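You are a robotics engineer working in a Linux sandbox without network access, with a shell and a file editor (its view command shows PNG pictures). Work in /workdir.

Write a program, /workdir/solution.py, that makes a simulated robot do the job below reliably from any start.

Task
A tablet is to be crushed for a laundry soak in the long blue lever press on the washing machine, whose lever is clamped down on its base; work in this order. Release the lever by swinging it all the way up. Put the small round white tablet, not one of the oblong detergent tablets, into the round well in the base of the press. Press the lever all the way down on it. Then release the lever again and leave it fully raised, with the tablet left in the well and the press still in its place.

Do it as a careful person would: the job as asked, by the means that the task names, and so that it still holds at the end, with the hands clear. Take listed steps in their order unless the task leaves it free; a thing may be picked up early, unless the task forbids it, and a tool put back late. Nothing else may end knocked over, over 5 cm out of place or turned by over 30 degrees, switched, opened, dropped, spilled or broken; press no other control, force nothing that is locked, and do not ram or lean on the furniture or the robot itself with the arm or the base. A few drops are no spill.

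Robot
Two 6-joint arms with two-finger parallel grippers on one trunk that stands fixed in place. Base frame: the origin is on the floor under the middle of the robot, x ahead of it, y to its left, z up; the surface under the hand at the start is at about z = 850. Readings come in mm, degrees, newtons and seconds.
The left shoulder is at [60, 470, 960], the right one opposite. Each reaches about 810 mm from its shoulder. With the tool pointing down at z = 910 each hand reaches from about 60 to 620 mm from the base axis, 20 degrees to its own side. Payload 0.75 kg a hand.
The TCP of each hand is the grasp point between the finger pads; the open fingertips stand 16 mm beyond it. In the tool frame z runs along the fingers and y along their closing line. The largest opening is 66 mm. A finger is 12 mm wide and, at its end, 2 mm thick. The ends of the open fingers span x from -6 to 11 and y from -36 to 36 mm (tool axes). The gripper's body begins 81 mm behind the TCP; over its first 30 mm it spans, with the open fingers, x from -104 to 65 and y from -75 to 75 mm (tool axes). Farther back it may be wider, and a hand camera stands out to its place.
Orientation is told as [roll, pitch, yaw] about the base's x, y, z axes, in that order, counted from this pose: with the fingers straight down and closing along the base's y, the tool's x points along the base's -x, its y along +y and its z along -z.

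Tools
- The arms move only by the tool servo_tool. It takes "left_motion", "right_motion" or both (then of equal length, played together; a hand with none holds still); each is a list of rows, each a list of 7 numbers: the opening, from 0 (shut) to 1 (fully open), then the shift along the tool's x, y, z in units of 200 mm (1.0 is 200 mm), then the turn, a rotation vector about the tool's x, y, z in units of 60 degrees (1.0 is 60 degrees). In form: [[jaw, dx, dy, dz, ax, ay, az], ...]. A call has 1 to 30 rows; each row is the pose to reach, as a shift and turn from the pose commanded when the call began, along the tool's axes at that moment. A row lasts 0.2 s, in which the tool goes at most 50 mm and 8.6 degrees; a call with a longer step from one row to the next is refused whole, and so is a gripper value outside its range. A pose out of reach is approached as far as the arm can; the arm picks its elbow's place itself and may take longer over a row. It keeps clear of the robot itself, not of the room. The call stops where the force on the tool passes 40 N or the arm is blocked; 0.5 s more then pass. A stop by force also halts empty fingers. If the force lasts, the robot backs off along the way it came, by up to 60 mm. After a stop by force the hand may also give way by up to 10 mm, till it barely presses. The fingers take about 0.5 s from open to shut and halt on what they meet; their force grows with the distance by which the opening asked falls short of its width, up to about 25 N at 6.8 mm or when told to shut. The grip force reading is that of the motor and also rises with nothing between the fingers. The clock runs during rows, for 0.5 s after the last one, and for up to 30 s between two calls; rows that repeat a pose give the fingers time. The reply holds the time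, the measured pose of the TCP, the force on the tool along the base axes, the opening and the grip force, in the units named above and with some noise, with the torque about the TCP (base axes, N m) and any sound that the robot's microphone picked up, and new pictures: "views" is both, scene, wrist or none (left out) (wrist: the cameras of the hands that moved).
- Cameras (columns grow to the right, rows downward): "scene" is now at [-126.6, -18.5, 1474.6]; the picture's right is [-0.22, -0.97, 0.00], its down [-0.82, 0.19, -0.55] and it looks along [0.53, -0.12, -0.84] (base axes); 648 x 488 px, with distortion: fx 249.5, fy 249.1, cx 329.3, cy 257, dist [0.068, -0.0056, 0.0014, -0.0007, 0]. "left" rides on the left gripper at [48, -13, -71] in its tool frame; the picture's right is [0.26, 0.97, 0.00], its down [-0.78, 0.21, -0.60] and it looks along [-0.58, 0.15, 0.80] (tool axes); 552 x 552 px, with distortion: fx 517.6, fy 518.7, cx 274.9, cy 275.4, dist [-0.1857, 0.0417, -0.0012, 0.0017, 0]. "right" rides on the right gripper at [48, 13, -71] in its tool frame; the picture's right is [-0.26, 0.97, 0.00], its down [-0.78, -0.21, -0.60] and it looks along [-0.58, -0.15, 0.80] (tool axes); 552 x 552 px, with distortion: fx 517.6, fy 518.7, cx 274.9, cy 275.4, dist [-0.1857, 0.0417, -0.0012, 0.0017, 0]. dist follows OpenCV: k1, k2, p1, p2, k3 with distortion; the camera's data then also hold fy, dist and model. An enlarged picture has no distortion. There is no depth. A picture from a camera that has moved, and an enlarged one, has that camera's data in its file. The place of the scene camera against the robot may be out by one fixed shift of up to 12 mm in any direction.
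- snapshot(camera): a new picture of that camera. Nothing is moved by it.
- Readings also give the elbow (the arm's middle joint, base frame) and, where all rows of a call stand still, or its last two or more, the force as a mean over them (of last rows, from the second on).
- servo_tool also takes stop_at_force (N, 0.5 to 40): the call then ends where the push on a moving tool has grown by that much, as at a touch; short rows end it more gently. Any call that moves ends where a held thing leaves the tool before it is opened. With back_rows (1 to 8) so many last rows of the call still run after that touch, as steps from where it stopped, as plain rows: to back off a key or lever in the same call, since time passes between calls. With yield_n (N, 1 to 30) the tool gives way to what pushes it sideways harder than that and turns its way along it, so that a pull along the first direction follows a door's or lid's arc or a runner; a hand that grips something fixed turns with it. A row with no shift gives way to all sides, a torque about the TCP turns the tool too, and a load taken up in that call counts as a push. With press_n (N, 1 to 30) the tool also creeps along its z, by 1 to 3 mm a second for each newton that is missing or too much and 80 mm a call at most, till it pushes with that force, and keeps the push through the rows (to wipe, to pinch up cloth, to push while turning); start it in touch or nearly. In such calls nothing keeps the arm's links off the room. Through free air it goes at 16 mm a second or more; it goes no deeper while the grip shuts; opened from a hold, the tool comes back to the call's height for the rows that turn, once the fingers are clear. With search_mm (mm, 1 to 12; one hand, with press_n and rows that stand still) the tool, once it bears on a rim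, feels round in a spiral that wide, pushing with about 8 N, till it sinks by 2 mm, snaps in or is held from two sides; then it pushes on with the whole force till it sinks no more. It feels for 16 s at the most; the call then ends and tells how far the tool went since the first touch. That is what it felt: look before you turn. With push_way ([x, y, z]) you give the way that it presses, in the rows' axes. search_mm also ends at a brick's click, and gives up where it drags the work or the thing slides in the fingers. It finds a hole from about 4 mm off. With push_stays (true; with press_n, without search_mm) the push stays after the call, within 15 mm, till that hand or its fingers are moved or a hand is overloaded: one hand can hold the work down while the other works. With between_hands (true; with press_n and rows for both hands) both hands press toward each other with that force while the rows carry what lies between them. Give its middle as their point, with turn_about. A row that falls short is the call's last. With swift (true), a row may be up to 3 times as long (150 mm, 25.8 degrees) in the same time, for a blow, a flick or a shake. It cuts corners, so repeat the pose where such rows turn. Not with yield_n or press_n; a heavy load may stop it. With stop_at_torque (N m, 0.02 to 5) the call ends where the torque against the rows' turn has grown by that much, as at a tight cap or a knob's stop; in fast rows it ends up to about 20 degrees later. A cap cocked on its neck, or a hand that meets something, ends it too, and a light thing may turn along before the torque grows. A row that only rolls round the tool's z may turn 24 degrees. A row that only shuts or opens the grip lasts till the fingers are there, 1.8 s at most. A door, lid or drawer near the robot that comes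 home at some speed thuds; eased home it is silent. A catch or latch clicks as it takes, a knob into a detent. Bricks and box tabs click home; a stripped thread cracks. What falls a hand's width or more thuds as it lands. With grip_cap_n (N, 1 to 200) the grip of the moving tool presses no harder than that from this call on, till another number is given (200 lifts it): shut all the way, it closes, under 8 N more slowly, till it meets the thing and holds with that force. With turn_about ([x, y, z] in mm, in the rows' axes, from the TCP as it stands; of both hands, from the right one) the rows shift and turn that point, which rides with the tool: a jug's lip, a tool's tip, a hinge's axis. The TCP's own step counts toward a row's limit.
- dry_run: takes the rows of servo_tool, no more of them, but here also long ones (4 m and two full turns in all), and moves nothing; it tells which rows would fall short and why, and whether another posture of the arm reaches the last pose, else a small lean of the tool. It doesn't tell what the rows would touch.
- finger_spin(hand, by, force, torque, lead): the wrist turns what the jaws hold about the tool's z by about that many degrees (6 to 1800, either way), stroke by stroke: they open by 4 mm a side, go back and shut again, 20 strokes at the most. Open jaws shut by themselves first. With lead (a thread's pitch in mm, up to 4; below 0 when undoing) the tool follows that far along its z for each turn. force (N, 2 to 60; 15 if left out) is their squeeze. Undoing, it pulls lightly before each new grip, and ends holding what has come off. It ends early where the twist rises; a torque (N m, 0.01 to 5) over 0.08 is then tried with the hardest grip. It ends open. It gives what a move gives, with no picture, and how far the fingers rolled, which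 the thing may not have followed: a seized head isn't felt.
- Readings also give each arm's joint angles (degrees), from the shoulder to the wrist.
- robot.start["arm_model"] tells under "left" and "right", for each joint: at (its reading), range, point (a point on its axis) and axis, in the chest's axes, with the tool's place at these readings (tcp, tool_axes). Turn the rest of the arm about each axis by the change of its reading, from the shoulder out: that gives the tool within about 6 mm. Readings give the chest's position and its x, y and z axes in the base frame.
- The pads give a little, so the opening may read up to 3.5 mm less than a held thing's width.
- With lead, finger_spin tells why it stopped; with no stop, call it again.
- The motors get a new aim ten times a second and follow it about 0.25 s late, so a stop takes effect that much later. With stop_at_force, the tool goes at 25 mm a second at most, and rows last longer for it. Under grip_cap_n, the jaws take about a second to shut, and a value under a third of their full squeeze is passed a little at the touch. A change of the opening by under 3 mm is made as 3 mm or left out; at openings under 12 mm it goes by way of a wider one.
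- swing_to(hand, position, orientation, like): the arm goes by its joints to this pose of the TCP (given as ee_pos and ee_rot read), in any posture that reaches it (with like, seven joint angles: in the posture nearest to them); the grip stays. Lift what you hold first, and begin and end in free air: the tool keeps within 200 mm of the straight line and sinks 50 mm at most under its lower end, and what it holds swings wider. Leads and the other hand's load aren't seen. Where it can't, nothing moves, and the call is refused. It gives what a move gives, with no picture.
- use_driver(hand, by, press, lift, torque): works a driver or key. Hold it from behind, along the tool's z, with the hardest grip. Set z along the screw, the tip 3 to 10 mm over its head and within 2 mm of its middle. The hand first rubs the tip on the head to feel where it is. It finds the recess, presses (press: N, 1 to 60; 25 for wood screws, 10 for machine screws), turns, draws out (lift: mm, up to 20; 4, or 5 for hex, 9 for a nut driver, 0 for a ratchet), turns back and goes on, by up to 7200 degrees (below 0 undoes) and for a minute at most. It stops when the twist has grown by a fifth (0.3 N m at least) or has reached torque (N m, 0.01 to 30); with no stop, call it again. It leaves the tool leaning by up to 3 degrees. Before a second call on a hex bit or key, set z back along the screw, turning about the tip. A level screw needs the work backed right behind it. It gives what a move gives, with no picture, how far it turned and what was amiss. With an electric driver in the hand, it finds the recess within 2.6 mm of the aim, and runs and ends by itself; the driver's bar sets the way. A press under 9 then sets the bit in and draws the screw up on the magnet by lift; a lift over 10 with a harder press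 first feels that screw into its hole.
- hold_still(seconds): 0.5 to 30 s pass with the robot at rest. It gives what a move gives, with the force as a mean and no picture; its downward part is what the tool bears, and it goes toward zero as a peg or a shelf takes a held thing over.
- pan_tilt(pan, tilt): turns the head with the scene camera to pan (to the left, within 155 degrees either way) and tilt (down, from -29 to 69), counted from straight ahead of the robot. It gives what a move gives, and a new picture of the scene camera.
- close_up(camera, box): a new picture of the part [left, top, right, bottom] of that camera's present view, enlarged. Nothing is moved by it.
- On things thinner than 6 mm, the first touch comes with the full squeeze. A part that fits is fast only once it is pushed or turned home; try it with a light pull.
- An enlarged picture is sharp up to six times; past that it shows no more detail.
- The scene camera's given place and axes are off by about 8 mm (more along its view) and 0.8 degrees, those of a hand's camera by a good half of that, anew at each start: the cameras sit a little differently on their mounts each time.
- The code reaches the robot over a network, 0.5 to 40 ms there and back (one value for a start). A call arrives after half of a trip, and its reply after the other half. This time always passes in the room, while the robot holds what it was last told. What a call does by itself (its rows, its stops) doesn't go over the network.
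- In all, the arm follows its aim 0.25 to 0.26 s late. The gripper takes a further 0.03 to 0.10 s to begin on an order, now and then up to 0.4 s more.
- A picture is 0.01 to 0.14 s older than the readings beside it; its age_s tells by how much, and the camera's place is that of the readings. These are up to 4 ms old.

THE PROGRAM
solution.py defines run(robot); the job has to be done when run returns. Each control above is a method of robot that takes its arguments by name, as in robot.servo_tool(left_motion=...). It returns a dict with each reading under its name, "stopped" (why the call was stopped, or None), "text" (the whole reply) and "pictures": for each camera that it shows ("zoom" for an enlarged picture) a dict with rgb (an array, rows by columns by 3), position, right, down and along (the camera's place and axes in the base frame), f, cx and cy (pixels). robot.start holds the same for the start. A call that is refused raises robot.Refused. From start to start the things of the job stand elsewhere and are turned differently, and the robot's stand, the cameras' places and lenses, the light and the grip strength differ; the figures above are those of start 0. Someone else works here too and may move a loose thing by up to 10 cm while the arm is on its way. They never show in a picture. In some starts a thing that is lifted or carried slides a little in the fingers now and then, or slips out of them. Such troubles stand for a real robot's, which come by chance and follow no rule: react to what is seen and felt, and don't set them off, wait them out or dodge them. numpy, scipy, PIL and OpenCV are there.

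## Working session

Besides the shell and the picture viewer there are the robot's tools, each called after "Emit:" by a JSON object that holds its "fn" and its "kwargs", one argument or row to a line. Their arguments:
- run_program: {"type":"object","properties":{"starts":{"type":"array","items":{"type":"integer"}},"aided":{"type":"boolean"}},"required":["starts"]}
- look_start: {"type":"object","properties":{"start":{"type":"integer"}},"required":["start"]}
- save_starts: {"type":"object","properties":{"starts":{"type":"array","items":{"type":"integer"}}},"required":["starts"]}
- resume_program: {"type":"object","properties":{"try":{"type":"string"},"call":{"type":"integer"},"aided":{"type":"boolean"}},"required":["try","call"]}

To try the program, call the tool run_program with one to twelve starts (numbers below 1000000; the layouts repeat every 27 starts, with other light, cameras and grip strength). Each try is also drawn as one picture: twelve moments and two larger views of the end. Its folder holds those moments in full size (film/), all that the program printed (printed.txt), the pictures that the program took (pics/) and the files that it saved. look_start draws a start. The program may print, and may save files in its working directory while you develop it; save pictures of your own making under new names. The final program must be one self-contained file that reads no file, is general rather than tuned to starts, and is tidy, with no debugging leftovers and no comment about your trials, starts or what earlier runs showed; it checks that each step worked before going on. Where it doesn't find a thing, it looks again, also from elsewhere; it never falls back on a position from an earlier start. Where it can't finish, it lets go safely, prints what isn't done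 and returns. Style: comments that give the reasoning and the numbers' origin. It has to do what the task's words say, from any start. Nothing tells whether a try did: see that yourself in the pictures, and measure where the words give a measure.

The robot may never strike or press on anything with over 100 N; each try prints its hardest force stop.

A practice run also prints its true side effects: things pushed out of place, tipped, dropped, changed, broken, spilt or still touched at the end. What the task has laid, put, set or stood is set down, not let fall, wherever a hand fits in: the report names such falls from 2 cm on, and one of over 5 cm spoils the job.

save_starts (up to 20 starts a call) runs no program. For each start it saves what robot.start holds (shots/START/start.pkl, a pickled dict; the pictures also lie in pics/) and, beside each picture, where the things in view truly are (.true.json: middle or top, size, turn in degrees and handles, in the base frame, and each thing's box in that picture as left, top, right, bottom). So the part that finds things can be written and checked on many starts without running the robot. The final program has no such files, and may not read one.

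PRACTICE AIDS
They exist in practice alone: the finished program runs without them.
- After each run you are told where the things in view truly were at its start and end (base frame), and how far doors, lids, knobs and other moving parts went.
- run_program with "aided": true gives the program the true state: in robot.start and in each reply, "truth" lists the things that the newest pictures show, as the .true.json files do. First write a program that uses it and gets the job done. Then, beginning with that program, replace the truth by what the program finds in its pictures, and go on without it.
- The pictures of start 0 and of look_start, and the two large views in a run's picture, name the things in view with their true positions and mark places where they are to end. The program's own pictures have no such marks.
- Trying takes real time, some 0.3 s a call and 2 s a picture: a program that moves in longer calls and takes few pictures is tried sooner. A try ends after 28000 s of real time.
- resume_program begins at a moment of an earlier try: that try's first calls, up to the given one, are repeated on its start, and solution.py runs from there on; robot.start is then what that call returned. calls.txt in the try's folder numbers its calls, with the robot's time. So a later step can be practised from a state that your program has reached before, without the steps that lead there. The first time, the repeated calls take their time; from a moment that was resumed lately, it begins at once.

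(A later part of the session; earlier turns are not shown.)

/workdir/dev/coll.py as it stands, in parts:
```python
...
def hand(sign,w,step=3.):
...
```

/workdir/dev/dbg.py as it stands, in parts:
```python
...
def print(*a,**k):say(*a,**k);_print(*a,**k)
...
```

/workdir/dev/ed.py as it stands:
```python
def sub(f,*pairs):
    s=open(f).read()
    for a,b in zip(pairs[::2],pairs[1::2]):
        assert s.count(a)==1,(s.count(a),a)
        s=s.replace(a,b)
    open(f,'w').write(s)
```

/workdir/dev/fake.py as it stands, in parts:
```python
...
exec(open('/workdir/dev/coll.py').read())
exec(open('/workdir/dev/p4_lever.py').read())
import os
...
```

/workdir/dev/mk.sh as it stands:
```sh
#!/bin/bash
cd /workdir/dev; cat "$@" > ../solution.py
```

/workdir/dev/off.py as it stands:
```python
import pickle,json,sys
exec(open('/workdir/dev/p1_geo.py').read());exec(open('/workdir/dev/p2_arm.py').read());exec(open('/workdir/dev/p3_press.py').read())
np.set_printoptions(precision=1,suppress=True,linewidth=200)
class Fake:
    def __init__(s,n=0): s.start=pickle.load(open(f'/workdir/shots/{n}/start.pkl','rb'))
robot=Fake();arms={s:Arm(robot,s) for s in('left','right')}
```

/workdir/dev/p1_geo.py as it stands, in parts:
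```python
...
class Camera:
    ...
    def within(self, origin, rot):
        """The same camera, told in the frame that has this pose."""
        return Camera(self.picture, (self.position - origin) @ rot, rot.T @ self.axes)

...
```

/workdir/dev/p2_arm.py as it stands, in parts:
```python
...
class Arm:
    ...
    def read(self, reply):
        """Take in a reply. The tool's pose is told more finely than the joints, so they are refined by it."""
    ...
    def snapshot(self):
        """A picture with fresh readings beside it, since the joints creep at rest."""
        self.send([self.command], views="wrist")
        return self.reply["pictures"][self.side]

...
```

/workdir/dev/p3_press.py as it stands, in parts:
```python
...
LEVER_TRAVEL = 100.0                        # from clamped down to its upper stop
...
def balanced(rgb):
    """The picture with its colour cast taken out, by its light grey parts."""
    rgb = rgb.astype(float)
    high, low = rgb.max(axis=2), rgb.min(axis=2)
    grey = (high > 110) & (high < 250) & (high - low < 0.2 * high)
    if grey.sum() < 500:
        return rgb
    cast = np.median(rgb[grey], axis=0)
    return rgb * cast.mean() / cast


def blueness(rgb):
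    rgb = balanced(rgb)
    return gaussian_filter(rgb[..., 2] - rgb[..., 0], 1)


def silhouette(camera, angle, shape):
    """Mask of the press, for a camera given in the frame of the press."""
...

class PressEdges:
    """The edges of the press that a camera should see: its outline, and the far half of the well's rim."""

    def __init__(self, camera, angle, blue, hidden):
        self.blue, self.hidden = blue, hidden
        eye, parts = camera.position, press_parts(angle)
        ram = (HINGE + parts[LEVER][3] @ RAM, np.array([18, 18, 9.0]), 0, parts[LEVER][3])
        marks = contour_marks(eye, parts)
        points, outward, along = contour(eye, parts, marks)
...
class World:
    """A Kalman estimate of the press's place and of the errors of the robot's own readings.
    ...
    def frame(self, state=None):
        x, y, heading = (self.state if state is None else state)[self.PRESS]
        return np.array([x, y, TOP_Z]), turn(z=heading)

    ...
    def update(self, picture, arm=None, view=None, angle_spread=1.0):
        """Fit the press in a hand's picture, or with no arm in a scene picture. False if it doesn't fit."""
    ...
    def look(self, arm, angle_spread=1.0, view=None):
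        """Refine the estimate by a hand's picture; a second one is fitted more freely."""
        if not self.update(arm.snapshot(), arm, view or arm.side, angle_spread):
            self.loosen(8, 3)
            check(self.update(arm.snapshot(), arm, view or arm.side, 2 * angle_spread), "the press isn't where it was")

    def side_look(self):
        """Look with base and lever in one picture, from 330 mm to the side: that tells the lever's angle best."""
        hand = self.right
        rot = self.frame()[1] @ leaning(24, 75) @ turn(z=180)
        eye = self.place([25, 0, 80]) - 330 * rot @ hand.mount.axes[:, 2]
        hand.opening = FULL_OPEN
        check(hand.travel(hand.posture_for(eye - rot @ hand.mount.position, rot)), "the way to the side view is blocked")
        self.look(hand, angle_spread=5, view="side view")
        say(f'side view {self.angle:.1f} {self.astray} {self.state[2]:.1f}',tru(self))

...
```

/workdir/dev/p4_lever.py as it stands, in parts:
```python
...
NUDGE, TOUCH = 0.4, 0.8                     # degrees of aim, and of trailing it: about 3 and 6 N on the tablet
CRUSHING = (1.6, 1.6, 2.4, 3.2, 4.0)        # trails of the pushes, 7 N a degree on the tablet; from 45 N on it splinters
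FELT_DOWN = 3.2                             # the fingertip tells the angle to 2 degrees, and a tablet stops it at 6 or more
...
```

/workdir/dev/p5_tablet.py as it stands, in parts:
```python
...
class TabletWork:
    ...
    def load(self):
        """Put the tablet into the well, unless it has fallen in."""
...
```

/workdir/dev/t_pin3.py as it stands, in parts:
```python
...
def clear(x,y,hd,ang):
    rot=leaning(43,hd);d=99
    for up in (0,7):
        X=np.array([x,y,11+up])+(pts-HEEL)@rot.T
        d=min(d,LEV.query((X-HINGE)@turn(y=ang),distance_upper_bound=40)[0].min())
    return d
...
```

Emit:
{"fn": "run_program", "kwargs": {
  "starts": [31,39,44,48,55,56,57,58],
  "aided": true
}}

```text
start 31: the program ran to its end; ended at 463 s after 435 calls; force stops 1, the hardest at 43 N; side effects: none; picture: runs/163_start31/film.png
truly, at the start (base frame, mm): crusher lever middle [388.0, 0.0, 885.0], turned to 0.0 degrees (shut -100.0, open 0.0); tablet middle [381.0, -120.0, 879.0], turned 90.0 degrees; pill crusher top [421.0, 0.0, 863.0], turned -90.0 degrees; gall soap bar middle [381.0, -120.0, 863.0], turned 90.0 degrees; button middle [401.0, 100.0, 852.0], turned 90.0 degrees; pill crusher middle [391.0, 0.0, 872.0], turned -90.0 degrees; washing machine program dial middle [299.0, -65.0, 776.0], turned to -0.0 degrees (shut 0.0, open 315.0); dosing cup middle [551.0, 140.0, 880.0], turned 90.0 degrees; bottle cap middle [651.0, 20.0, 1063.0], turned -90.0 degrees; washing machine soap drawer middle [390.0, 116.0, 770.0], slid to 0.0 (shut 0.0, open 200.0); sponge middle [500.0, -280.0, 866.0]; washing machine power button middle [307.0, -220.0, 760.0], slid to -0.0 (shut 0.0, open 2.0); tumble dryer start button middle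 [287.0, 305.0, 760.0], slid to -0.0 (shut 0.0, open 2.0); laundry liquid bottle middle [651.0, 20.0, 959.0], turned -90.0 degrees
truly, at the end (base frame, mm): crusher lever middle [483.0, 3.0, 968.0], turned to -99.9 degrees (shut -100.0, open 0.0); tablet middle [-24716.0, 40790.0, -99997.0], turned 94.0 degrees; pill crusher top [419.0, 2.0, 863.0], turned -89.0 degrees; sponge middle [500.0, -280.0, 866.0]; cleaning cloth middle [468.0, 402.0, 853.0], its own corners [[579.0, 288.0, 854.0], [584.0, 505.0, 853.0], [364.0, 512.0, 854.0], [359.0, 294.0, 853.0]], 100% lying open; spray bottle trigger middle [758.0, -263.0, 1075.0], turned to -0.0 degrees (shut 0.0, open 20.0); gall soap bar middle [382.0, -117.0, 863.0], turned 90.0 degrees; dosing cup middle [551.0, 140.0, 880.0], turned 90.0 degrees; button middle [401.0, 100.0, 852.0], turned 90.0 degrees; bottle cap middle [651.0, 20.0, 1063.0], turned -90.0 degrees; detergent tablet middle [650.0, -230.0, 861.0], turned 102.0 degrees; spray bottle middle [752.0, -299.0, 985.0], turned -100.0 degrees; detergent tablet middle [650.0, -170.0, 861.0], turned 108.0 degrees; tablet tub middle [671.0, -200.0, 872.0], turned 90.0 degrees; detergent tablet middle [692.0, -230.0, 861.0], turned 90.0 degrees; washing machine start button middle [307.0, -325.0, 760.0], slid to -0.0 (shut 0.0, open 2.0)
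truly, parts that move: crusher lever turns from -100 (shut) to 0 (open) degrees: 0 at the start, -100 to 0 on the way, -99.9 at the end; washing machine program dial turns from 0 (shut) to 315 (open) degrees: -0 at the start, -0 to -0 on the way, -0 at the end; washing machine soap drawer slides from 0 (shut) to 200 (open) mm: 0 at the start, 0 to 0 on the way, 0 at the end; washing machine power button slides from 0 (shut) to 2 (open) mm: -0 at the start, -0 to -0 on the way, -0 at the end; tumble dryer start button slides from 0 (shut) to 2 (open) mm: -0 at the start, -0 to -0 on the way, -0 at the end; tumble dryer power button slides from 0 (shut) to 2 (open) mm: -0 at the start, -0 to -0 on the way, -0 at the end; spray bottle trigger turns from 0 (shut) to 20 (open) degrees: -0 at the start, -0 to -0 on the way, -0 at the end; washing machine start button slides from 0 (shut) to 2 (open) mm: -0 at the start, -0 to -0 on the way, -0 at the end
Done: the tablet lies crushed in the well, and the lever is fully raised.

start 39: the program ran to its end; ended at 459 s after 493 calls; force stops 0; side effects: none; picture: runs/163_start39/film.png
truly, at the start (base frame, mm): crusher lever middle [471.0, 0.0, 885.0], turned to 0.0 degrees (shut -100.0, open 0.0); tablet middle [464.0, -120.0, 879.0], turned 90.0 degrees; pill crusher top [504.0, 0.0, 863.0], turned -90.0 degrees; gall soap bar middle [464.0, -120.0, 863.0], turned 90.0 degrees; button middle [484.0, 100.0, 852.0], turned 90.0 degrees; pill crusher middle [474.0, 0.0, 872.0], turned -90.0 degrees; washing machine program dial middle [299.0, -65.0, 776.0], turned to -0.0 degrees (shut 0.0, open 315.0); sponge middle [500.0, -280.0, 866.0]; washing machine soap drawer middle [390.0, 116.0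, 770.0], slid to 0.0 (shut 0.0, open 200.0); washing machine power button middle [307.0, -220.0, 760.0], slid to -0.0 (shut 0.0, open 2.0); tumble dryer start button middle [287.0, 305.0, 760.0], slid to -0.0 (shut 0.0, open 2.0); washing machine start button middle [307.0, -325.0, 760.0], slid to -0.0 (shut 0.0, open 2.0)
truly, at the end (base frame, mm): crusher lever middle [567.0, 4.0, 968.0], turned to -100.0 degrees (shut -100.0, open 0.0); tablet middle [-24700.0, 40800.0, -99997.0], turned 96.0 degrees; pill crusher top [504.0, 3.0, 863.0], turned -89.0 degrees; sponge middle [500.0, -280.0, 866.0]; cleaning cloth middle [468.0, 402.0, 853.0], its own corners [[579.0, 288.0, 854.0], [584.0, 505.0, 853.0], [364.0, 512.0, 854.0], [359.0, 294.0, 853.0]], 100% lying open; gall soap bar middle [465.0, -116.0, 863.0], turned 90.0 degrees; button middle [484.0, 100.0, 852.0], turned 90.0 degrees; dosing cup middle [634.0, 140.0, 880.0], turned 90.0 degrees; washing machine start button middle [307.0, -325.0, 760.0], slid to -0.0 (shut 0.0, open 2.0); tumble dryer start button middle [287.0, 305.0, 760.0], slid to -0.0 (shut 0.0, open 2.0); washing machine power button middle [307.0, -220.0, 760.0], slid to -0.0 (shut 0.0, open 2.0); spray bottle trigger middle [840.0, -263.0, 1075.0], turned to -0.0 degrees (shut 0.0, open 20.0); bottle cap middle [734.0, 20.0, 1063.0], turned -90.0 degrees; pill crusher middle [474.0, 2.0, 872.0], turned -89.0 degrees; tumble dryer power button middle [287.0, 410.0, 760.0], slid to -0.0 (shut 0.0, open 2.0); washing machine soap drawer middle [390.0, 116.0, 770.0], slid to 0.0 (shut 0.0, open 200.0)
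truly, parts that move: crusher lever turns from -100 (shut) to 0 (open) degrees: 0 at the start, -100 to 0 on the way, -100 at the end; washing machine program dial turns from 0 (shut) to 315 (open) degrees: -0 at the start, -0 to -0 on the way, -0 at the end; washing machine soap drawer slides from 0 (shut) to 200 (open) mm: 0 at the start, 0 to 0 on the way, 0 at the end; washing machine power button slides from 0 (shut) to 2 (open) mm: -0 at the start, -0 to -0 on the way, -0 at the end; tumble dryer start button slides from 0 (shut) to 2 (open) mm: -0 at the start, -0 to -0 on the way, -0 at the end; washing machine start button slides from 0 (shut) to 2 (open) mm: -0 at the start, -0 to -0 on the way, -0 at the end; tumble dryer power button slides from 0 (shut) to 2 (open) mm: -0 at the start, -0 to -0 on the way, -0 at the end; spray bottle trigger turns from 0 (shut) to 20 (open) degrees: -0 at the start, -0 to -0 on the way, -0 at the end
Done: the tablet lies crushed in the well, and the lever is fully raised.

start 44: the program ran to its end; ended at 440 s after 440 calls; force stops 0; side effects: none; picture: runs/163_start44/film.png
truly, at the start (base frame, mm): crusher lever middle [397.0, -50.0, 885.0], turned to 0.0 degrees (shut -100.0, open 0.0); tablet middle [390.0, -170.0, 879.0], turned 90.0 degrees; pill crusher top [430.0, -50.0, 863.0], turned -90.0 degrees; gall soap bar middle [390.0, -170.0, 863.0], turned 90.0 degrees; pill crusher middle [400.0, -50.0, 872.0], turned -90.0 degrees; cleaning cloth middle [468.0, 352.0, 853.0], its own corners [[579.0, 238.0, 854.0], [584.0, 455.0, 853.0], [364.0, 462.0, 854.0], [359.0, 244.0, 853.0]], 100% lying open; face cloth middle [438.0, 632.0, 853.0], its own corners [[537.0, 528.0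, 853.0], [543.0, 725.0, 853.0], [344.0, 732.0, 853.0], [338.0, 535.0, 853.0]], 100% lying open; tumble dryer program dial middle [279.0, 515.0, 776.0], turned to -0.0 degrees (shut 0.0, open 315.0); washing machine program dial middle [299.0, -115.0, 776.0], turned to -0.0 degrees (shut 0.0, open 315.0); sponge middle [500.0, -330.0, 866.0]; button middle [410.0, 50.0, 852.0], turned 90.0 degrees; bottle cap middle [660.0, -30.0, 1063.0], turned -90.0 degrees; washing machine power button middle [307.0, -270.0, 760.0], slid to -0.0 (shut 0.0, open 2.0); washing machine start button middle [307.0, -375.0, 760.0], slid to -0.0 (shut 0.0, open 2.0); laundry liquid bottle middle [660.0, -30.0, 959.0], turned -90.0 degrees
truly, at the end (base frame, mm): crusher lever middle [492.0, -52.0, 968.0], turned to -100.0 degrees (shut -100.0, open 0.0); tablet middle [-24700.0, 40750.0, -99997.0], turned 98.0 degrees; pill crusher top [428.0, -50.0, 863.0], turned -92.0 degrees; cleaning cloth middle [468.0, 352.0, 853.0], its own corners [[579.0, 238.0, 854.0], [584.0, 455.0, 853.0], [364.0, 462.0, 854.0], [359.0, 244.0, 853.0]], 100% lying open; sponge middle [500.0, -330.0, 866.0]; gall soap bar middle [392.0, -167.0, 863.0], turned 90.0 degrees; spray bottle trigger middle [766.0, -313.0, 1075.0], turned to -0.0 degrees (shut 0.0, open 20.0); bottle cap middle [660.0, -30.0, 1063.0], turned -90.0 degrees; dosing cup middle [560.0, 90.0, 880.0], turned 90.0 degrees; detergent tablet middle [659.0, -280.0, 861.0], turned 102.0 degrees; pill crusher middle [398.0, -49.0, 872.0], turned -92.0 degrees; button middle [410.0, 50.0, 852.0], turned 90.0 degrees; detergent tablet middle [659.0, -220.0, 861.0], turned 108.0 degrees; tablet tub middle [680.0, -250.0, 872.0], turned 90.0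 degrees; spray bottle middle [759.0, -350.0, 985.0], turned -100.0 degrees; detergent tablet middle [701.0, -280.0, 861.0], turned 90.0 degrees
truly, parts that move: crusher lever turns from -100 (shut) to 0 (open) degrees: 0 at the start, -100 to 0 on the way, -100 at the end; tumble dryer program dial turns from 0 (shut) to 315 (open) degrees: -0 at the start, -0 to -0 on the way, -0 at the end; washing machine program dial turns from 0 (shut) to 315 (open) degrees: -0 at the start, -0 to -0 on the way, -0 at the end; washing machine power button slides from 0 (shut) to 2 (open) mm: -0 at the start, -0 to -0 on the way, -0 at the end; washing machine start button slides from 0 (shut) to 2 (open) mm: -0 at the start, -0 to -0 on the way, -0 at the end; spray bottle trigger turns from 0 (shut) to 20 (open) degrees: -0 at the start, -0 to -0 on the way, -0 at the end; washing machine soap drawer slides from 0 (shut) to 200 (open) mm: 0 at the start, 0 to 0 on the way, 0 at the end; tumble dryer power button slides from 0 (shut) to 2 (open) mm: -0 at the start, -0 to -0 on the way, -0 at the end
Done: the tablet lies crushed in the well, and the lever is fully raised.

start 48: the program ran to its end; ended at 570 s after 503 calls; force stops 4, the hardest at 46 N; side effects: none; picture: runs/163_start48/film.png
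truly, at the start (base frame, mm): crusher lever middle [398.0, 50.0, 885.0], turned to 0.0 degrees (shut -100.0, open 0.0); tablet middle [391.0, -70.0, 879.0], turned 90.0 degrees; pill crusher top [431.0, 50.0, 863.0], turned -90.0 degrees; gall soap bar middle [391.0, -70.0, 863.0], turned 90.0 degrees; button middle [411.0, 150.0, 852.0], turned 90.0 degrees; pill crusher middle [401.0, 50.0, 872.0], turned -90.0 degrees; dosing cup middle [561.0, 190.0, 880.0], turned 90.0 degrees; washing machine program dial middle [299.0, -15.0, 776.0], turned to -0.0 degrees (shut 0.0, open 315.0); sponge middle [500.0, -230.0, 866.0]; bottle cap middle [661.0, 70.0, 1063.0], turned -90.0 degrees; washing machine soap drawer middle [390.0, 166.0, 770.0], slid to 0.0 (shut 0.0, open 200.0); washing machine power button middle [307.0, -170.0, 760.0], slid to -0.0 (shut 0.0, open 2.0); tumble dryer start button middle [287.0, 355.0, 760.0], slid to -0.0 (shut 0.0, open 2.0); washing machine start button middle [307.0, -275.0, 760.0], slid to -0.0 (shut 0.0, open 2.0); cleaning cloth middle [468.0, 452.0, 853.0], its own corners [[579.0, 338.0, 854.0], [584.0, 555.0, 853.0], [364.0, 562.0, 854.0], [359.0, 344.0, 853.0]], 100% lying open; laundry liquid bottle middle [661.0, 70.0, 959.0], turned -90.0 degrees
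truly, at the end (base frame, mm): crusher lever middle [493.0, 45.0, 968.0], turned to -100.0 degrees (shut -100.0, open 0.0); tablet middle [-24700.0, 40850.0, -99997.0], turned 91.0 degrees; pill crusher top [429.0, 49.0, 863.0], turned -93.0 degrees; sponge middle [500.0, -230.0, 866.0]; dosing cup middle [561.0, 190.0, 880.0], turned 90.0 degrees; bottle cap middle [661.0, 70.0, 1063.0], turned -90.0 degrees; button middle [411.0, 150.0, 852.0], turned 90.0 degrees; cleaning cloth middle [468.0, 452.0, 853.0], its own corners [[579.0, 338.0, 854.0], [584.0, 555.0, 853.0], [364.0, 562.0, 854.0], [359.0, 344.0, 853.0]], 100% lying open; spray bottle trigger middle [768.0, -213.0, 1075.0], turned to -0.0 degrees (shut 0.0, open 20.0); gall soap bar middle [392.0, -66.0, 863.0], turned 90.0 degrees; pill crusher middle [399.0, 50.0, 872.0], turned -93.0 degrees; laundry liquid bottle middle [661.0, 70.0, 959.0], turned -90.0 degrees; detergent tablet middle [660.0, -180.0, 861.0], turned 102.0 degrees; spray bottle middle [761.0, -250.0, 985.0], turned -100.0 degrees; washing machine start button middle [307.0, -275.0, 760.0], slid to -0.0 (shut 0.0, open 2.0); washing machine soap drawer middle [390.0, 166.0, 770.0], slid to 0.0 (shut 0.0, open 200.0)
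truly, parts that move: crusher lever turns from -100 (shut) to 0 (open) degrees: 0 at the start, -100 to 0 on the way, -100 at the end; washing machine program dial turns from 0 (shut) to 315 (open) degrees: -0 at the start, -0 to -0 on the way, -0 at the end; washing machine soap drawer slides from 0 (shut) to 200 (open) mm: 0 at the start, 0 to 0 on the way, 0 at the end; washing machine power button slides from 0 (shut) to 2 (open) mm: -0 at the start, -0 to -0 on the way, -0 at the end; tumble dryer start button slides from 0 (shut) to 2 (open) mm: -0 at the start, -0 to -0 on the way, -0 at the end; washing machine start button slides from 0 (shut) to 2 (open) mm: -0 at the start, -0 to -0 on the way, -0 at the end; spray bottle trigger turns from 0 (shut) to 20 (open) degrees: -0 at the start, -0 to -0 on the way, -0 at the end; tumble dryer power button slides from 0 (shut) to 2 (open) mm: -0 at the start, -0 to -0 on the way, -0 at the end
Done: the tablet lies crushed in the well, and the lever is fully raised.

start 55: the program ran to its end; ended at 458 s after 470 calls; force stops 0; side effects: none; picture: runs/163_start55/film.png
truly, at the start (base frame, mm): crusher lever middle [437.0, -5.0, 885.0], turned to 0.0 degrees (shut -100.0, open 0.0); tablet middle [430.0, -125.0, 879.0], turned 90.0 degrees; pill crusher top [470.0, -5.0, 863.0], turned -90.0 degrees; gall soap bar middle [430.0, -125.0, 863.0], turned 90.0 degrees; button middle [450.0, 95.0, 852.0], turned 90.0 degrees; pill crusher middle [440.0, -5.0, 872.0], turned -90.0 degrees; washing machine program dial middle [299.0, -115.0, 776.0], turned to -0.0 degrees (shut 0.0, open 315.0); washing machine soap drawer middle [390.0, 66.0, 770.0], slid to 0.0 (shut 0.0, open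 200.0); tumble dryer start button middle [287.0, 255.0, 760.0], slid to -0.0 (shut 0.0, open 2.0); washing machine power button middle [307.0, -270.0, 760.0], slid to -0.0 (shut 0.0, open 2.0); sponge middle [500.0, -330.0, 866.0]; dosing cup middle [600.0, 135.0, 880.0], turned 90.0 degrees; cleaning cloth middle [468.0, 352.0, 853.0], its own corners [[579.0, 238.0, 854.0], [584.0, 455.0, 853.0], [364.0, 462.0, 854.0], [359.0, 244.0, 853.0]], 100% lying open; bottle cap middle [700.0, 15.0, 1063.0], turned -90.0 degrees
truly, at the end (base frame, mm): crusher lever middle [532.0, 0.0, 968.0], turned to -100.0 degrees (shut -100.0, open 0.0); tablet middle [-24716.0, 40740.0, -99997.0], turned 96.0 degrees; pill crusher top [469.0, -2.0, 863.0], turned -88.0 degrees; sponge middle [500.0, -330.0, 866.0]; cleaning cloth middle [468.0, 352.0, 853.0], its own corners [[579.0, 238.0, 854.0], [584.0, 455.0, 853.0], [364.0, 462.0, 854.0], [359.0, 244.0, 853.0]], 100% lying open; gall soap bar middle [431.0, -124.0, 863.0], turned 90.0 degrees; button middle [450.0, 95.0, 852.0], turned 90.0 degrees; dosing cup middle [600.0, 135.0, 880.0], turned 90.0 degrees; spray bottle trigger middle [807.0, -268.0, 1075.0], turned to -0.0 degrees (shut 0.0, open 20.0); bottle cap middle [700.0, 15.0, 1063.0], turned -90.0 degrees; detergent tablet middle [699.0, -235.0, 861.0], turned 102.0 degrees; pill crusher middle [439.0, -4.0, 872.0], turned -88.0 degrees; detergent tablet middle [699.0, -175.0, 861.0], turned 108.0 degrees; tablet tub middle [720.0, -205.0, 872.0], turned 90.0 degrees; face cloth middle [727.0, 352.0, 853.0], its own corners [[827.0, 249.0, 853.0], [832.0, 446.0, 854.0], [634.0, 452.0, 854.0], [628.0, 255.0, 854.0]], 100% lying open; spray bottle middle [801.0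, -304.0, 985.0], turned -100.0 degrees
truly, parts that move: crusher lever turns from -100 (shut) to 0 (open) degrees: 0 at the start, -100 to 0 on the way, -100 at the end; washing machine program dial turns from 0 (shut) to 315 (open) degrees: -0 at the start, -0 to -0 on the way, -0 at the end; washing machine soap drawer slides from 0 (shut) to 200 (open) mm: 0 at the start, 0 to 0 on the way, 0 at the end; tumble dryer start button slides from 0 (shut) to 2 (open) mm: -0 at the start, -0 to -0 on the way, -0 at the end; washing machine power button slides from 0 (shut) to 2 (open) mm: -0 at the start, -0 to -0 on the way, -0 at the end; tumble dryer power button slides from 0 (shut) to 2 (open) mm: -0 at the start, -0 to -0 on the way, -0 at the end; washing machine start button slides from 0 (shut) to 2 (open) mm: -0 at the start, -0 to -0 on the way, -0 at the end; spray bottle trigger turns from 0 (shut) to 20 (open) degrees: -0 at the start, -0 to -0 on the way, -0 at the end
Done: the tablet lies crushed in the well, and the lever is fully raised.

start 56: the program ran to its end; ended at 497 s after 472 calls; force stops 2, the hardest at 40 N; side effects: none; picture: runs/163_start56/film.png
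truly, at the start (base frame, mm): crusher lever middle [437.0, 25.0, 885.0], turned to 0.0 degrees (shut -100.0, open 0.0); tablet middle [430.0, -95.0, 879.0], turned 90.0 degrees; pill crusher top [470.0, 25.0, 863.0], turned -90.0 degrees; gall soap bar middle [430.0, -95.0, 863.0], turned 90.0 degrees; pill crusher middle [440.0, 25.0, 872.0], turned -90.0 degrees; button middle [450.0, 125.0, 852.0], turned 90.0 degrees; washing machine program dial middle [299.0, -65.0, 776.0], turned to -0.0 degrees (shut 0.0, open 315.0); sponge middle [500.0, -280.0, 866.0]; washing machine soap drawer middle [390.0, 116.0, 770.0], slid to 0.0 (shut 0.0, open 200.0); washing machine power button middle [307.0, -220.0, 760.0], slid to -0.0 (shut 0.0, open 2.0); dosing cup middle [600.0, 165.0, 880.0], turned 90.0 degrees; bottle cap middle [700.0, 45.0, 1063.0], turned -90.0 degrees; washing machine start button middle [307.0, -325.0, 760.0], slid to -0.0 (shut 0.0, open 2.0); tumble dryer start button middle [287.0, 305.0, 760.0], slid to -0.0 (shut 0.0, open 2.0)
truly, at the end (base frame, mm): crusher lever middle [534.0, 38.0, 968.0], turned to -100.0 degrees (shut -100.0, open 0.0); tablet middle [-24700.0, 40800.0, -99997.0], turned 92.0 degrees; pill crusher top [471.0, 30.0, 863.0], turned -83.0 degrees; sponge middle [500.0, -280.0, 866.0]; cleaning cloth middle [468.0, 402.0, 853.0], its own corners [[579.0, 288.0, 854.0], [584.0, 505.0, 853.0], [364.0, 512.0, 854.0], [359.0, 294.0, 853.0]], 100% lying open; button middle [450.0, 125.0, 852.0], turned 90.0 degrees; gall soap bar middle [431.0, -93.0, 863.0], turned 90.0 degrees; dosing cup middle [600.0, 165.0, 880.0], turned 90.0 degrees; bottle cap middle [700.0, 45.0, 1063.0], turned -90.0 degrees; spray bottle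 trigger middle [807.0, -238.0, 1075.0], turned to -0.0 degrees (shut 0.0, open 20.0); pill crusher middle [441.0, 26.0, 872.0], turned -83.0 degrees; detergent tablet middle [699.0, -205.0, 861.0], turned 102.0 degrees; spray bottle middle [800.0, -275.0, 985.0], turned -100.0 degrees; washing machine soap drawer middle [390.0, 116.0, 770.0], slid to 0.0 (shut 0.0, open 200.0); detergent tablet middle [699.0, -145.0, 861.0], turned 108.0 degrees; tablet tub middle [720.0, -175.0, 872.0], turned 90.0 degrees
truly, parts that move: crusher lever turns from -100 (shut) to 0 (open) degrees: 0 at the start, -100 to 0 on the way, -100 at the end; washing machine program dial turns from 0 (shut) to 315 (open) degrees: -0 at the start, -0 to -0 on the way, -0 at the end; washing machine soap drawer slides from 0 (shut) to 200 (open) mm: 0 at the start, 0 to 0 on the way, 0 at the end; washing machine power button slides from 0 (shut) to 2 (open) mm: -0 at the start, -0 to -0 on the way, -0 at the end; washing machine start button slides from 0 (shut) to 2 (open) mm: -0 at the start, -0 to -0 on the way, -0 at the end; tumble dryer start button slides from 0 (shut) to 2 (open) mm: -0 at the start, -0 to -0 on the way, -0 at the end; spray bottle trigger turns from 0 (shut) to 20 (open) degrees: -0 at the start, -0 to -0 on the way, -0 at the end; washer tap turns from 0 (shut) to 90 (open) degrees: 90 at the start, 90 to 90 on the way, 90 at the end
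Done: the tablet lies crushed in the well, and the lever is fully raised.

start 57: the program ran to its end; ended at 419 s after 417 calls; force stops 0; side effects: none; picture: runs/163_start57/film.png
truly, at the start (base frame, mm): crusher lever middle [437.0, 39.0, 885.0], turned to 0.0 degrees (shut -100.0, open 0.0); tablet middle [430.0, -81.0, 879.0], turned 90.0 degrees; pill crusher top [470.0, 39.0, 863.0], turned -90.0 degrees; gall soap bar middle [430.0, -81.0, 863.0], turned 90.0 degrees; button middle [450.0, 139.0, 852.0], turned 90.0 degrees; pill crusher middle [440.0, 39.0, 872.0], turned -90.0 degrees; washing machine program dial middle [299.0, -65.0, 776.0], turned to -0.0 degrees (shut 0.0, open 315.0); washing machine soap drawer middle [390.0, 116.0, 770.0], slid to 0.0 (shut 0.0, open 200.0); sponge middle [500.0, -280.0, 866.0]; washing machine power button middle [307.0, -220.0, 760.0], slid to -0.0 (shut 0.0, open 2.0); tumble dryer start button middle [287.0, 305.0, 760.0], slid to -0.0 (shut 0.0, open 2.0); dosing cup middle [600.0, 179.0, 880.0], turned 90.0 degrees
truly, at the end (base frame, mm): crusher lever middle [531.0, 47.0, 968.0], turned to -100.0 degrees (shut -100.0, open 0.0); tablet middle [-24700.0, 40800.0, -99997.0], turned 95.0 degrees; pill crusher top [468.0, 41.0, 863.0], turned -85.0 degrees; sponge middle [500.0, -280.0, 866.0]; cleaning cloth middle [468.0, 402.0, 853.0], its own corners [[579.0, 288.0, 854.0], [584.0, 505.0, 853.0], [364.0, 512.0, 854.0], [359.0, 294.0, 853.0]], 100% lying open; button middle [450.0, 139.0, 852.0], turned 90.0 degrees; dosing cup middle [600.0, 179.0, 880.0], turned 90.0 degrees; gall soap bar middle [432.0, -81.0, 863.0], turned 91.0 degrees; bottle cap middle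 [700.0, 59.0, 1063.0], turned -90.0 degrees; spray bottle trigger middle [807.0, -224.0, 1075.0], turned to -0.0 degrees (shut 0.0, open 20.0); pill crusher middle [438.0, 39.0, 872.0], turned -85.0 degrees; detergent tablet middle [699.0, -191.0, 861.0], turned 102.0 degrees; washing machine power button middle [307.0, -220.0, 760.0], slid to -0.0 (shut 0.0, open 2.0); laundry liquid bottle middle [700.0, 59.0, 959.0], turned -90.0 degrees; washing machine soap drawer middle [390.0, 116.0, 770.0], slid to 0.0 (shut 0.0, open 200.0); spray bottle middle [800.0, -261.0, 985.0], turned -100.0 degrees
truly, parts that move: crusher lever turns from -100 (shut) to 0 (open) degrees: 0 at the start, -100 to 0 on the way, -100 at the end; washing machine program dial turns from 0 (shut) to 315 (open) degrees: -0 at the start, -0 to -0 on the way, -0 at the end; washing machine soap drawer slides from 0 (shut) to 200 (open) mm: 0 at the start, 0 to 0 on the way, 0 at the end; washing machine power button slides from 0 (shut) to 2 (open) mm: -0 at the start, -0 to -0 on the way, -0 at the end; tumble dryer start button slides from 0 (shut) to 2 (open) mm: -0 at the start, -0 to -0 on the way, -0 at the end; tumble dryer power button slides from 0 (shut) to 2 (open) mm: -0 at the start, -0 to -0 on the way, -0 at the end; washing machine start button slides from 0 (shut) to 2 (open) mm: -0 at the start, -0 to -0 on the way, -0 at the end; spray bottle trigger turns from 0 (shut) to 20 (open) degrees: -0 at the start, -0 to -0 on the way, -0 at the end
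Done: the tablet lies crushed in the well, and the lever is fully raised.

start 58: the program ran to its end; ended at 351 s after 181 calls; force stops 0; side effects: none; picture: runs/163_start58/film.png
truly, at the start (base frame, mm): crusher lever middle [388.0, 0.0, 885.0], turned to 0.0 degrees (shut -100.0, open 0.0); tablet middle [381.0, -120.0, 879.0], turned 90.0 degrees; pill crusher top [421.0, 0.0, 863.0], turned -90.0 degrees; gall soap bar middle [381.0, -120.0, 863.0], turned 90.0 degrees; button middle [401.0, 100.0, 852.0], turned 90.0 degrees; pill crusher middle [391.0, 0.0, 872.0], turned -90.0 degrees; washing machine program dial middle [299.0, -65.0, 776.0], turned to -0.0 degrees (shut 0.0, open 315.0); dosing cup middle [551.0, 140.0, 880.0], turned 90.0 degrees; bottle cap middle [651.0, 20.0, 1063.0], turned -90.0 degrees; washing machine soap drawer middle [390.0, 116.0, 770.0], slid to 0.0 (shut 0.0, open 200.0); washing machine power button middle [307.0, -220.0, 760.0], slid to -0.0 (shut 0.0, open 2.0); sponge middle [500.0, -280.0, 866.0]; tumble dryer start button middle [287.0, 305.0, 760.0], slid to -0.0 (shut 0.0, open 2.0); laundry liquid bottle middle [651.0, 20.0, 959.0], turned -90.0 degrees; washing machine start button middle [307.0, -325.0, 760.0], slid to -0.0 (shut 0.0, open 2.0)
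truly, at the end (base frame, mm): crusher lever middle [388.0, 0.0, 885.0], turned to 0.0 degrees (shut -100.0, open 0.0); tablet middle [381.0, -120.0, 879.0], turned 90.0 degrees; pill crusher top [421.0, 0.0, 863.0], turned -90.0 degrees; sponge middle [500.0, -280.0, 866.0]; cleaning cloth middle [468.0, 402.0, 853.0], its own corners [[579.0, 288.0, 854.0], [584.0, 505.0, 853.0], [364.0, 512.0, 854.0], [359.0, 294.0, 853.0]], 100% lying open; spray bottle trigger middle [758.0, -263.0, 1075.0], turned to -0.0 degrees (shut 0.0, open 20.0); gall soap bar middle [381.0, -120.0, 863.0], turned 90.0 degrees; dosing cup middle [551.0, 140.0, 880.0], turned 90.0 degrees; button middle [401.0, 100.0, 852.0], turned 90.0 degrees; bottle cap middle [651.0, 20.0, 1063.0], turned -90.0 degrees; detergent tablet middle [650.0, -230.0, 861.0], turned 102.0 degrees; spray bottle middle [751.0, -300.0, 985.0], turned -100.0 degrees; detergent tablet middle [650.0, -170.0, 861.0], turned 108.0 degrees; tablet tub middle [671.0, -200.0, 872.0], turned 90.0 degrees; detergent tablet middle [692.0, -230.0, 861.0], turned 90.0 degrees; washing machine start button middle [307.0, -325.0, 760.0], slid to -0.0 (shut 0.0, open 2.0)
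truly, parts that move: crusher lever turns from -100 (shut) to 0 (open) degrees: 0 at the start, 0 to 0 on the way, 0 at the end; washing machine program dial turns from 0 (shut) to 315 (open) degrees: -0 at the start, -0 to -0 on the way, -0 at the end; washing machine soap drawer slides from 0 (shut) to 200 (open) mm: 0 at the start, 0 to 0 on the way, 0 at the end; washing machine power button slides from 0 (shut) to 2 (open) mm: -0 at the start, -0 to -0 on the way, -0 at the end; tumble dryer start button slides from 0 (shut) to 2 (open) mm: -0 at the start, -0 to -0 on the way, -0 at the end; washing machine start button slides from 0 (shut) to 2 (open) mm: -0 at the start, -0 to -0 on the way, -0 at the end; spray bottle trigger turns from 0 (shut) to 20 (open) degrees: -0 at the start, -0 to -0 on the way, -0 at the end; tumble dryer power button slides from 0 (shut) to 2 (open) mm: -0 at the start, -0 to -0 on the way, -0 at the end
the press isn't where it was; looking again
the press isn't where it was; looking again
the press isn't where it was; looking again
the press isn't where it was; looking again
the press isn't where it was; looking again
Stopped, as the press isn't to be seen from the side. Not done: release the lever; put the tablet into the well; press the lever all the way down on it; release the lever again.
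```

```bash
cd /workdir/runs; head -30 163_start58/log.txt | cut -c1-120; cd 163_start58; python -c "
from PIL import Image
import glob
F=sorted(glob.glob('fit_*.jpg'))[:8]
W=Image.new('RGB',(1600,800))
for i,f in enumerate(F):W.paste(Image.open(f).resize((400,400)),(400*(i%4),400*(i//4)))
W.save('/tmp/a.jpg');print(F)"; cd ..; for s in 31 39 44 48 55 56 57; do echo == $s; grep -E "^(touch|bore|  off|DOWN|.*force|the )|q0" 163_start$s/log.txt | cut -c1-100; done
```

```text
side view -0.1 [402.6   2.2] -0.2 L0.0 P391,0/0
[14]   3l BAD q0.46 z10 a0.2 [402.6   2.2  -0.2]
  4l BAD q0.50 z7 a-0.1 [402.6   2.2  -0.2]
the press isn't where it was; looking again
  6s BAD q0.12 z1 a42.7 [402.5   2.2  -0.2]
  7s BAD q0.19 z7 a21.8 [402.5   2.2  -0.2]
side view -0.0 [0.  0.2] -0.2 L0.0 P391,0/0
  10l BAD q0.46 z9 a0.0 [401.7   3.5  -0.2]
  11l BAD q0.49 z7 a-0.1 [401.7   3.5  -0.2]
the press isn't where it was; looking again
  13s BAD q0.11 z1 a43.3 [401.6   3.5  -0.2]
  14s BAD q0.18 z7 a21.7 [401.6   3.5  -0.2]
  16s BAD q0.12 z1 a42.4 [401.6   3.5  -0.2]
  17s BAD q0.18 z7 a22.0 [401.6   3.5  -0.2]
side view -0.0 [0.  0.1] -0.1 L0.0 P391,0/0
  20l BAD q0.46 z9 a0.0 [402.1   4.1  -0.1]
  21l BAD q0.49 z7 a-0.1 [402.1   4.1  -0.1]
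the press isn't where it was; looking again
  23s BAD q0.12 z1 a42.5 [402.    4.1  -0.2]
  24s BAD q0.18 z7 a21.9 [402.    4.1  -0.2]
side view -0.0 [0.1 0.1] -0.1 L0.0 P391,0/0
  27l BAD q0.46 z10 a0.0 [402.2   4.4  -0.1]
  28l BAD q0.49 z7 a-0.1 [402.2   4.4  -0.1]
the press isn't where it was; looking again
  29S BAD q0.22 z0 a70.0 [402.2   4.4  -0.1]
  31s BAD q0.12 z1 a42.2 [402.1   4.4  -0.2]
  32s BAD q0.19 z7 a22.0 [402.1   4.4  -0.2]
  34s BAD q0.12 z1 a42.2 [402.1   4.4  -0.2]
  35s BAD q0.18 z7 a21.9 [402.1   4.4  -0.2]
side view -0.0 [0.  0.2] -0.1 L0.0 P391,0/0
['fit_01_S.jpg', 'fit_02_s.jpg', 'fit_03_l.jpg', 'fit_04_l.jpg', 'fit_05_S.jpg', 'fit_06_s.jpg', 'fit_07_s.jpg', 'fit_08_S.jpg']
== 31
touch -0.14 4009 L-10.1 P419,1/-2 T[449.0, -2.0, 869.0]/4
bore 2.1 L0.0 P418,2/-2 T[-24716.0, 40790.0, -99997.0]/1
DOWN -0.1 L0.0 P416,2/-1
stopped in row 5 (left hand): the force on the tool passed its limit at 43 
== 39
touch -0.63 1638 L-10.3 P508,3/-1 T[538.0, 2.0, 869.0]/3
bore 9.3 L-8.2 P505,6/0 T[535.0, 6.0, 868.0]/5
  off L-10.2 P504,5/0 T[533.0, 6.0, 869.0]/3
bore 9.1 L-8.1 P504,5/0 T[533.0, 6.0, 868.0]/5
  off L-10.2 P503,6/0 T[532.0, 6.0, 869.0]/2
bore 8.8 L-7.8 P503,6/0 T[531.0, 6.0, 868.0]/5
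  off L-10.0 P501,6/0 T[530.0, 6.0, 870.0]/5
bore 8.1 L-7.1 P501,7/0 T[529.0, 6.0, 868.0]/5
  off L-9.6 P500,8/-1 T[-24700.0, 40800.0, -99997.0]/2
bore 1.4 L0.0 P498,8/-1 T[-24700.0, 40800.0, -99997.0]/2
DOWN 0.0 L0.0 P498,8/-1
== 44
touch -0.55 2143 L-10.5 P430,-50/-3 T[459.0, -51.0, 869.0]/1
bore 9.6 L-8.4 P430,-49/-3 T[459.0, -50.0, 868.0]/5
  off L-10.1 P430,-49/-3 T[458.0, -50.0, 870.0]/5
bore 9.8 L-8.7 P429,-47/-4 T[458.0, -49.0, 869.0]/6
  off L-9.9 P429,-47/-4 T[-24700.0, 40750.0, -99997.0]/4
bore 1.6 L0.0 P428,-47/-4 T[-24700.0, 40750.0, -99997.0]/4
DOWN 0.0 L0.0 P426,-46/-4
== 48
stopped in row 2 (left hand): the force on the tool passed its limit at 46 
stopped in row 2 (left hand): the force on the tool passed its limit at 40 
touch -0.71 4204 L-10.3 P416,52/-3 T[447.0, 51.0, 869.0]/5
bore 2.7 L0.0 P416,52/-3 T[-24700.0, 40850.0, -99997.0]/0
DOWN -0.0 L0.0 P414,51/-3
stopped in row 2 (left hand): the force on the tool passed its limit at 40 
stopped in row 5 (left hand): the force on the tool passed its limit at 40 
== 55
touch -0.93 3817 L-10.8 P469,-3/-1 T[501.0, -3.0, 869.0]/2
bore 9.4 L-8.4 P468,-1/-1 T[500.0, -1.0, 868.0]/5
  off L-10.8 P463,-2/0 T[494.0, -1.0, 869.0]/1
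bore 9.0 L-8.3 P463,-2/0 T[494.0, -1.0, 868.0]/5
  off L-10.4 P461,-2/0 T[491.0, -1.0, 869.0]/2
bore 7.7 L-7.0 P461,-1/0 T[490.0, -1.0, 868.0]/5
  off L-9.8 P457,-2/0 T[-24716.0, 40740.0, -99997.0]/2
bore 1.3 L0.0 P457,-2/0 T[-24716.0, 40740.0, -99997.0]/2
DOWN -0.0 L0.0 P456,-3/0
== 56
stopped in row 2 (left hand): the force on the tool passed its limit at 40 
stopped in row 4 (right hand): the force on the tool passed its limit at 40
touch 0.09 4291 L-9.6 P470,23/2 T[498.0, 26.0, 869.0]/4
bore 1.0 L0.0 P469,24/2 T[-24700.0, 40800.0, -99997.0]/1
DOWN -0.1 L0.0 P469,24/2
== 57
touch -0.94 1514 L-9.8 P469,40/0 T[498.0, 38.0, 869.0]/3
bore 8.8 L-7.4 P469,40/1 T[497.0, 39.0, 868.0]/5
  off L-9.6 P467,40/0 T[-24700.0, 40800.0, -99997.0]/2
bore 1.7 L0.0 P466,41/0 T[-24700.0, 40800.0, -99997.0]/2
DOWN -0.2 L0.0 P466,41/0
```

View /tmp/a.jpg

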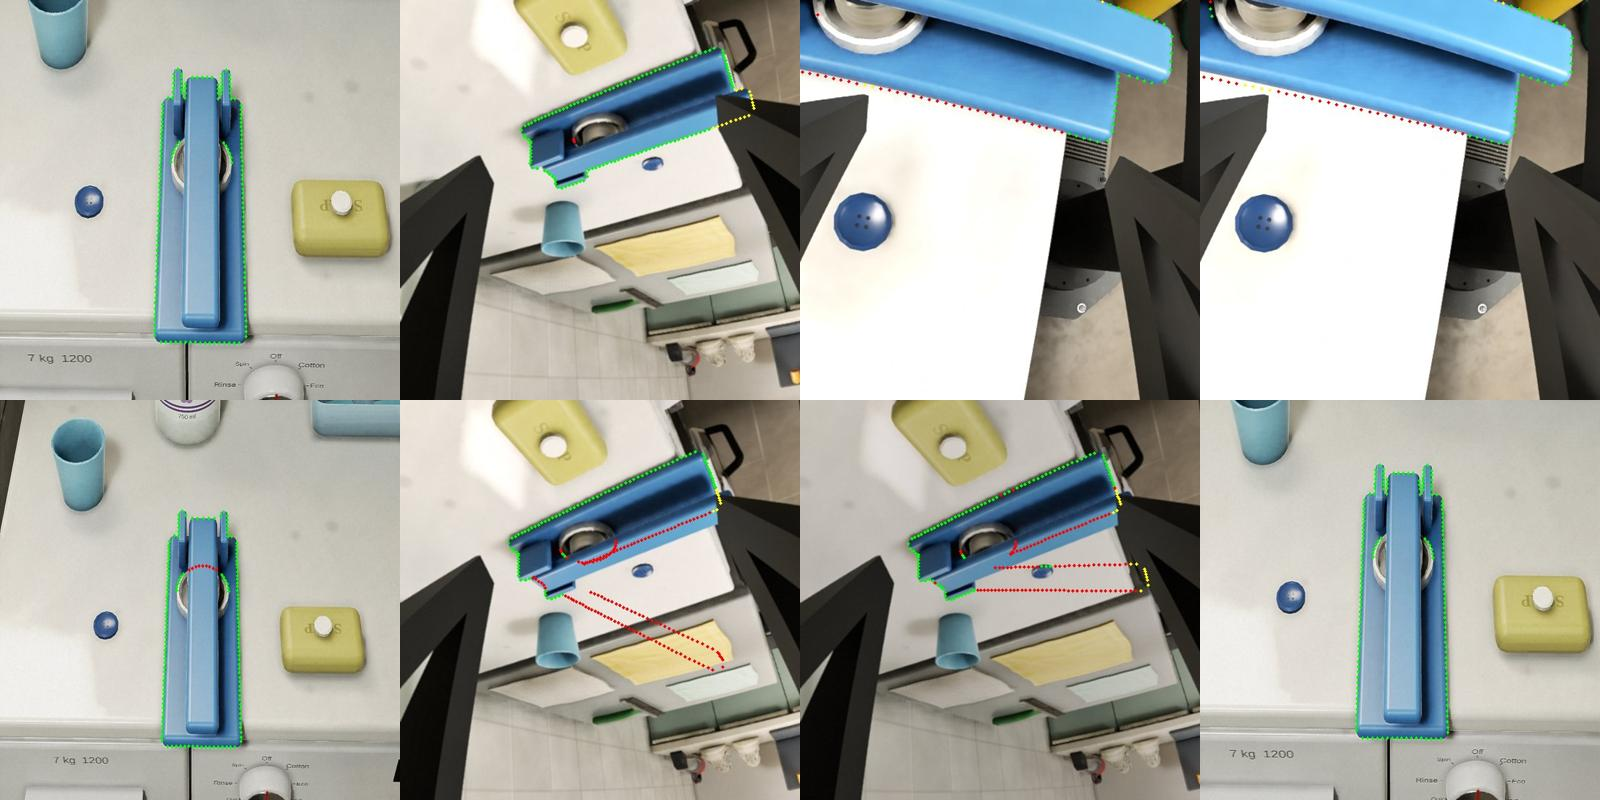

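```bash
cd /workdir/dev; cat t_look.py | head -40; python - <<'P'
import pickle,numpy as np
exec(open('p1_geo.py').read());exec(open('p2_arm.py').read());exec(open('p3_press.py').read())
r=pickle.load(open('../runs/163_start58/look_03.pkl','rb'))
rgb=r['picture']['rgb'];b=blueness(rgb)
print(rgb[300,200],balanced(rgb)[300,200],b[300,200]);print(rgb[120:160:4,200],b[120:160:4,200].round())
P
ls ../runs/*/look_*.pkl | wc -l
```

```text
exec(open('/workdir/dev/off.py').read())
import glob,time
def redo(f,**kw):
    L=pickle.load(open(f,'rb'));W=World(robot,arms);W.state=L['state'].copy();W.covariance=L['cov'].copy();W.angle=L['angle']
    for s,a in arms.items():a.offset=W.state[W.OFFSETS[s]]
    a=None
    if L['side']:
        a=arms[L['side']];a.q=L['q'];a.width=L['width'];a.mount.position,a.mount.axes=L['mount'];W.looked_from[a.side]=a.q+20
    t=time.time();ok=W.update(L['picture'],a,*L['args'][0],**{**L['args'][1],**kw})
    (cam,ang),e,fit,z,share,qs=W.debug
    return W,f"{L['side']} {ok} {[float(q) for q in qs]} len{e.lengths.sum():.0f} z{z@z:.0f} a{ang:.1f} {W.state[:3]} {time.time()-t:.1f}s"
def one(f):
    W,o=redo(f);return f[14:],o,W.debug[5]
if __name__=='__main__':
  from multiprocessing import Pool
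  R=Pool(2).map(one,sorted(sum([glob.glob(f'/workdir/runs/{g}') for g in sys.argv[1:]],[])))
  for f,o,qs in R:
    if max(qs)<.75 or max(qs)-qs[0]>.08:print(f,o)
  print(len(R),np.round(np.percentile([max(r[2]) for r in R],[0,5,25,50,75])*100),np.mean([len(r[2]) for r in R]))
[255 255 255] [234.76190476 252.10227273 282.61146497] 48.015377281008234
[[119 190 236]
 [120 192 238]
 [105 179 228]
 [ 96 161 213]
 [ 96 142 186]
 [193 204 218]
 [254 250 243]
 [255 255 249]
 [255 255 254]
 [253 253 254]] [152. 153. 156. 147. 117.  65.  36.  41.  47.  48.]
643
```

```bash
cd /workdir/dev; python - <<'P'
from ed import sub
sub('p3_press.py',
'''    cast = np.median(rgb[grey], axis=0)
    return rgb * cast.mean() / cast
''','''    cast = np.median(rgb[grey], axis=0)
    even = rgb * cast.mean() / cast
    return np.where(rgb >= 248, even.max(axis=2, keepdims=True), even)      # so that overexposed white stays white
''',
'''class PressEdges:''','''def rough_angle(camera):
    """The lever's angle at which the silhouette covers most blue and least else, for a camera at the side."""
    strong = blueness(camera.picture["rgb"]) > 45
    return max(np.arange(0, LEVER_TRAVEL + 1, 2), key=lambda a: (2 * strong[silhouette(camera, a, strong.shape) > 0] - 1).sum())


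class PressEdges:''',
'''        self.look(hand, angle_spread=5, view="side view")
''','''        picture = hand.snapshot()
        if not self.update(picture, hand, "side view", angle_spread=5):
            # The head looks along a half-raised lever, so its guess of the angle may be far out.
            camera = hand.camera(picture, self.state[self.OFFSETS["side view"]])
            self.angle = rough_angle(camera.within(*self.frame()))
            self.look(hand, angle_spread=5, view="side view")
''')
sub('p4_lever.py','CRUSHING = (1.6, 1.6, 2.4, 3.2, 4.0)','CRUSHING = (2.0, 2.5, 3.0, 3.5, 4.0)')
P
cat > t_look2.py <<'P'
import sys,glob,pickle,time
for f in('p1_geo.py','p2_arm.py','p3_press.py'):exec(open('/workdir/dev/'+f).read())
np.set_printoptions(precision=1,suppress=True)
N=[];note=lambda *a:N.append(a);say=lambda *a:0
class R:start=pickle.load(open('/workdir/shots/0/start.pkl','rb'))
def one(f):
    L=pickle.load(open(f,'rb'));W=World(R);W.state=L['state'].copy();W.covariance=L['cov'].copy();W.angle=L['angle'];a=None
    for h in(W.left,W.right):h.offset=W.state[W.OFFSETS[h.side]]
    if L['side']:
        a=getattr(W,L['side']);a.q=L['q'];a.width=L['width'];a.mount.position,a.mount.axes=L['mount']
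    N.clear();ok=W.update(L['picture'],a,L['view'],L['spread']);s=f"{f[14:]} {L['view']} {ok} q{max(n[0] for n in N):.2f} a{L['angle']:.0f}>{W.angle:.1f}"
    if not ok and L['view']=='side view':
        W.angle=rough_angle(a.camera(L['picture'],W.state[W.OFFSETS['side view']]).within(*W.frame()));s+=f' rough {W.angle}'
        N.clear();ok=W.update(L['picture'],a,L['view'],5);s+=f" {ok} q{max(n[0] for n in N):.2f} {W.angle:.1f}"
    return s
from multiprocessing import Pool
for s in Pool(4).map(one,sorted(sum([glob.glob(f'/workdir/runs/{g}') for g in sys.argv[1:]],[]))):print(s)
P
python t_look2.py '163_start58/look_0*.pkl' '163_start58/look_29.pkl' '159_start48/look*' '159_start53/look*' '160_start*/look*'| head -40
```

```text
159_start48/look_15.pkl side view False q0.12 a47>47.5 rough 8.0 True q0.92 8.4
159_start53/look_18.pkl right True q0.61 a74>74.1
160_start53/look_17.pkl right True q0.58 a73>72.1
160_start53/look_18.pkl right True q0.54 a72>72.1
163_start58/look_03.pkl left True q0.78 a-0>-0.4
163_start58/look_04.pkl left True q0.98 a-0>-0.4
163_start58/look_06.pkl side view False q0.12 a48>47.6 rough 0.0 True q0.99 -0.0
163_start58/look_07.pkl side view False q0.19 a48>47.6 rough 0.0 True q0.97 -0.0
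163_start58/look_29.pkl None False q0.22 a70>70.0
```

```bash
cd /workdir/dev; ./mk.sh p1_geo.py p2_arm.py p3_press.py p4_lever.py p5_tablet.py p6_main.py dbg.py
```

```text
(no output)
```

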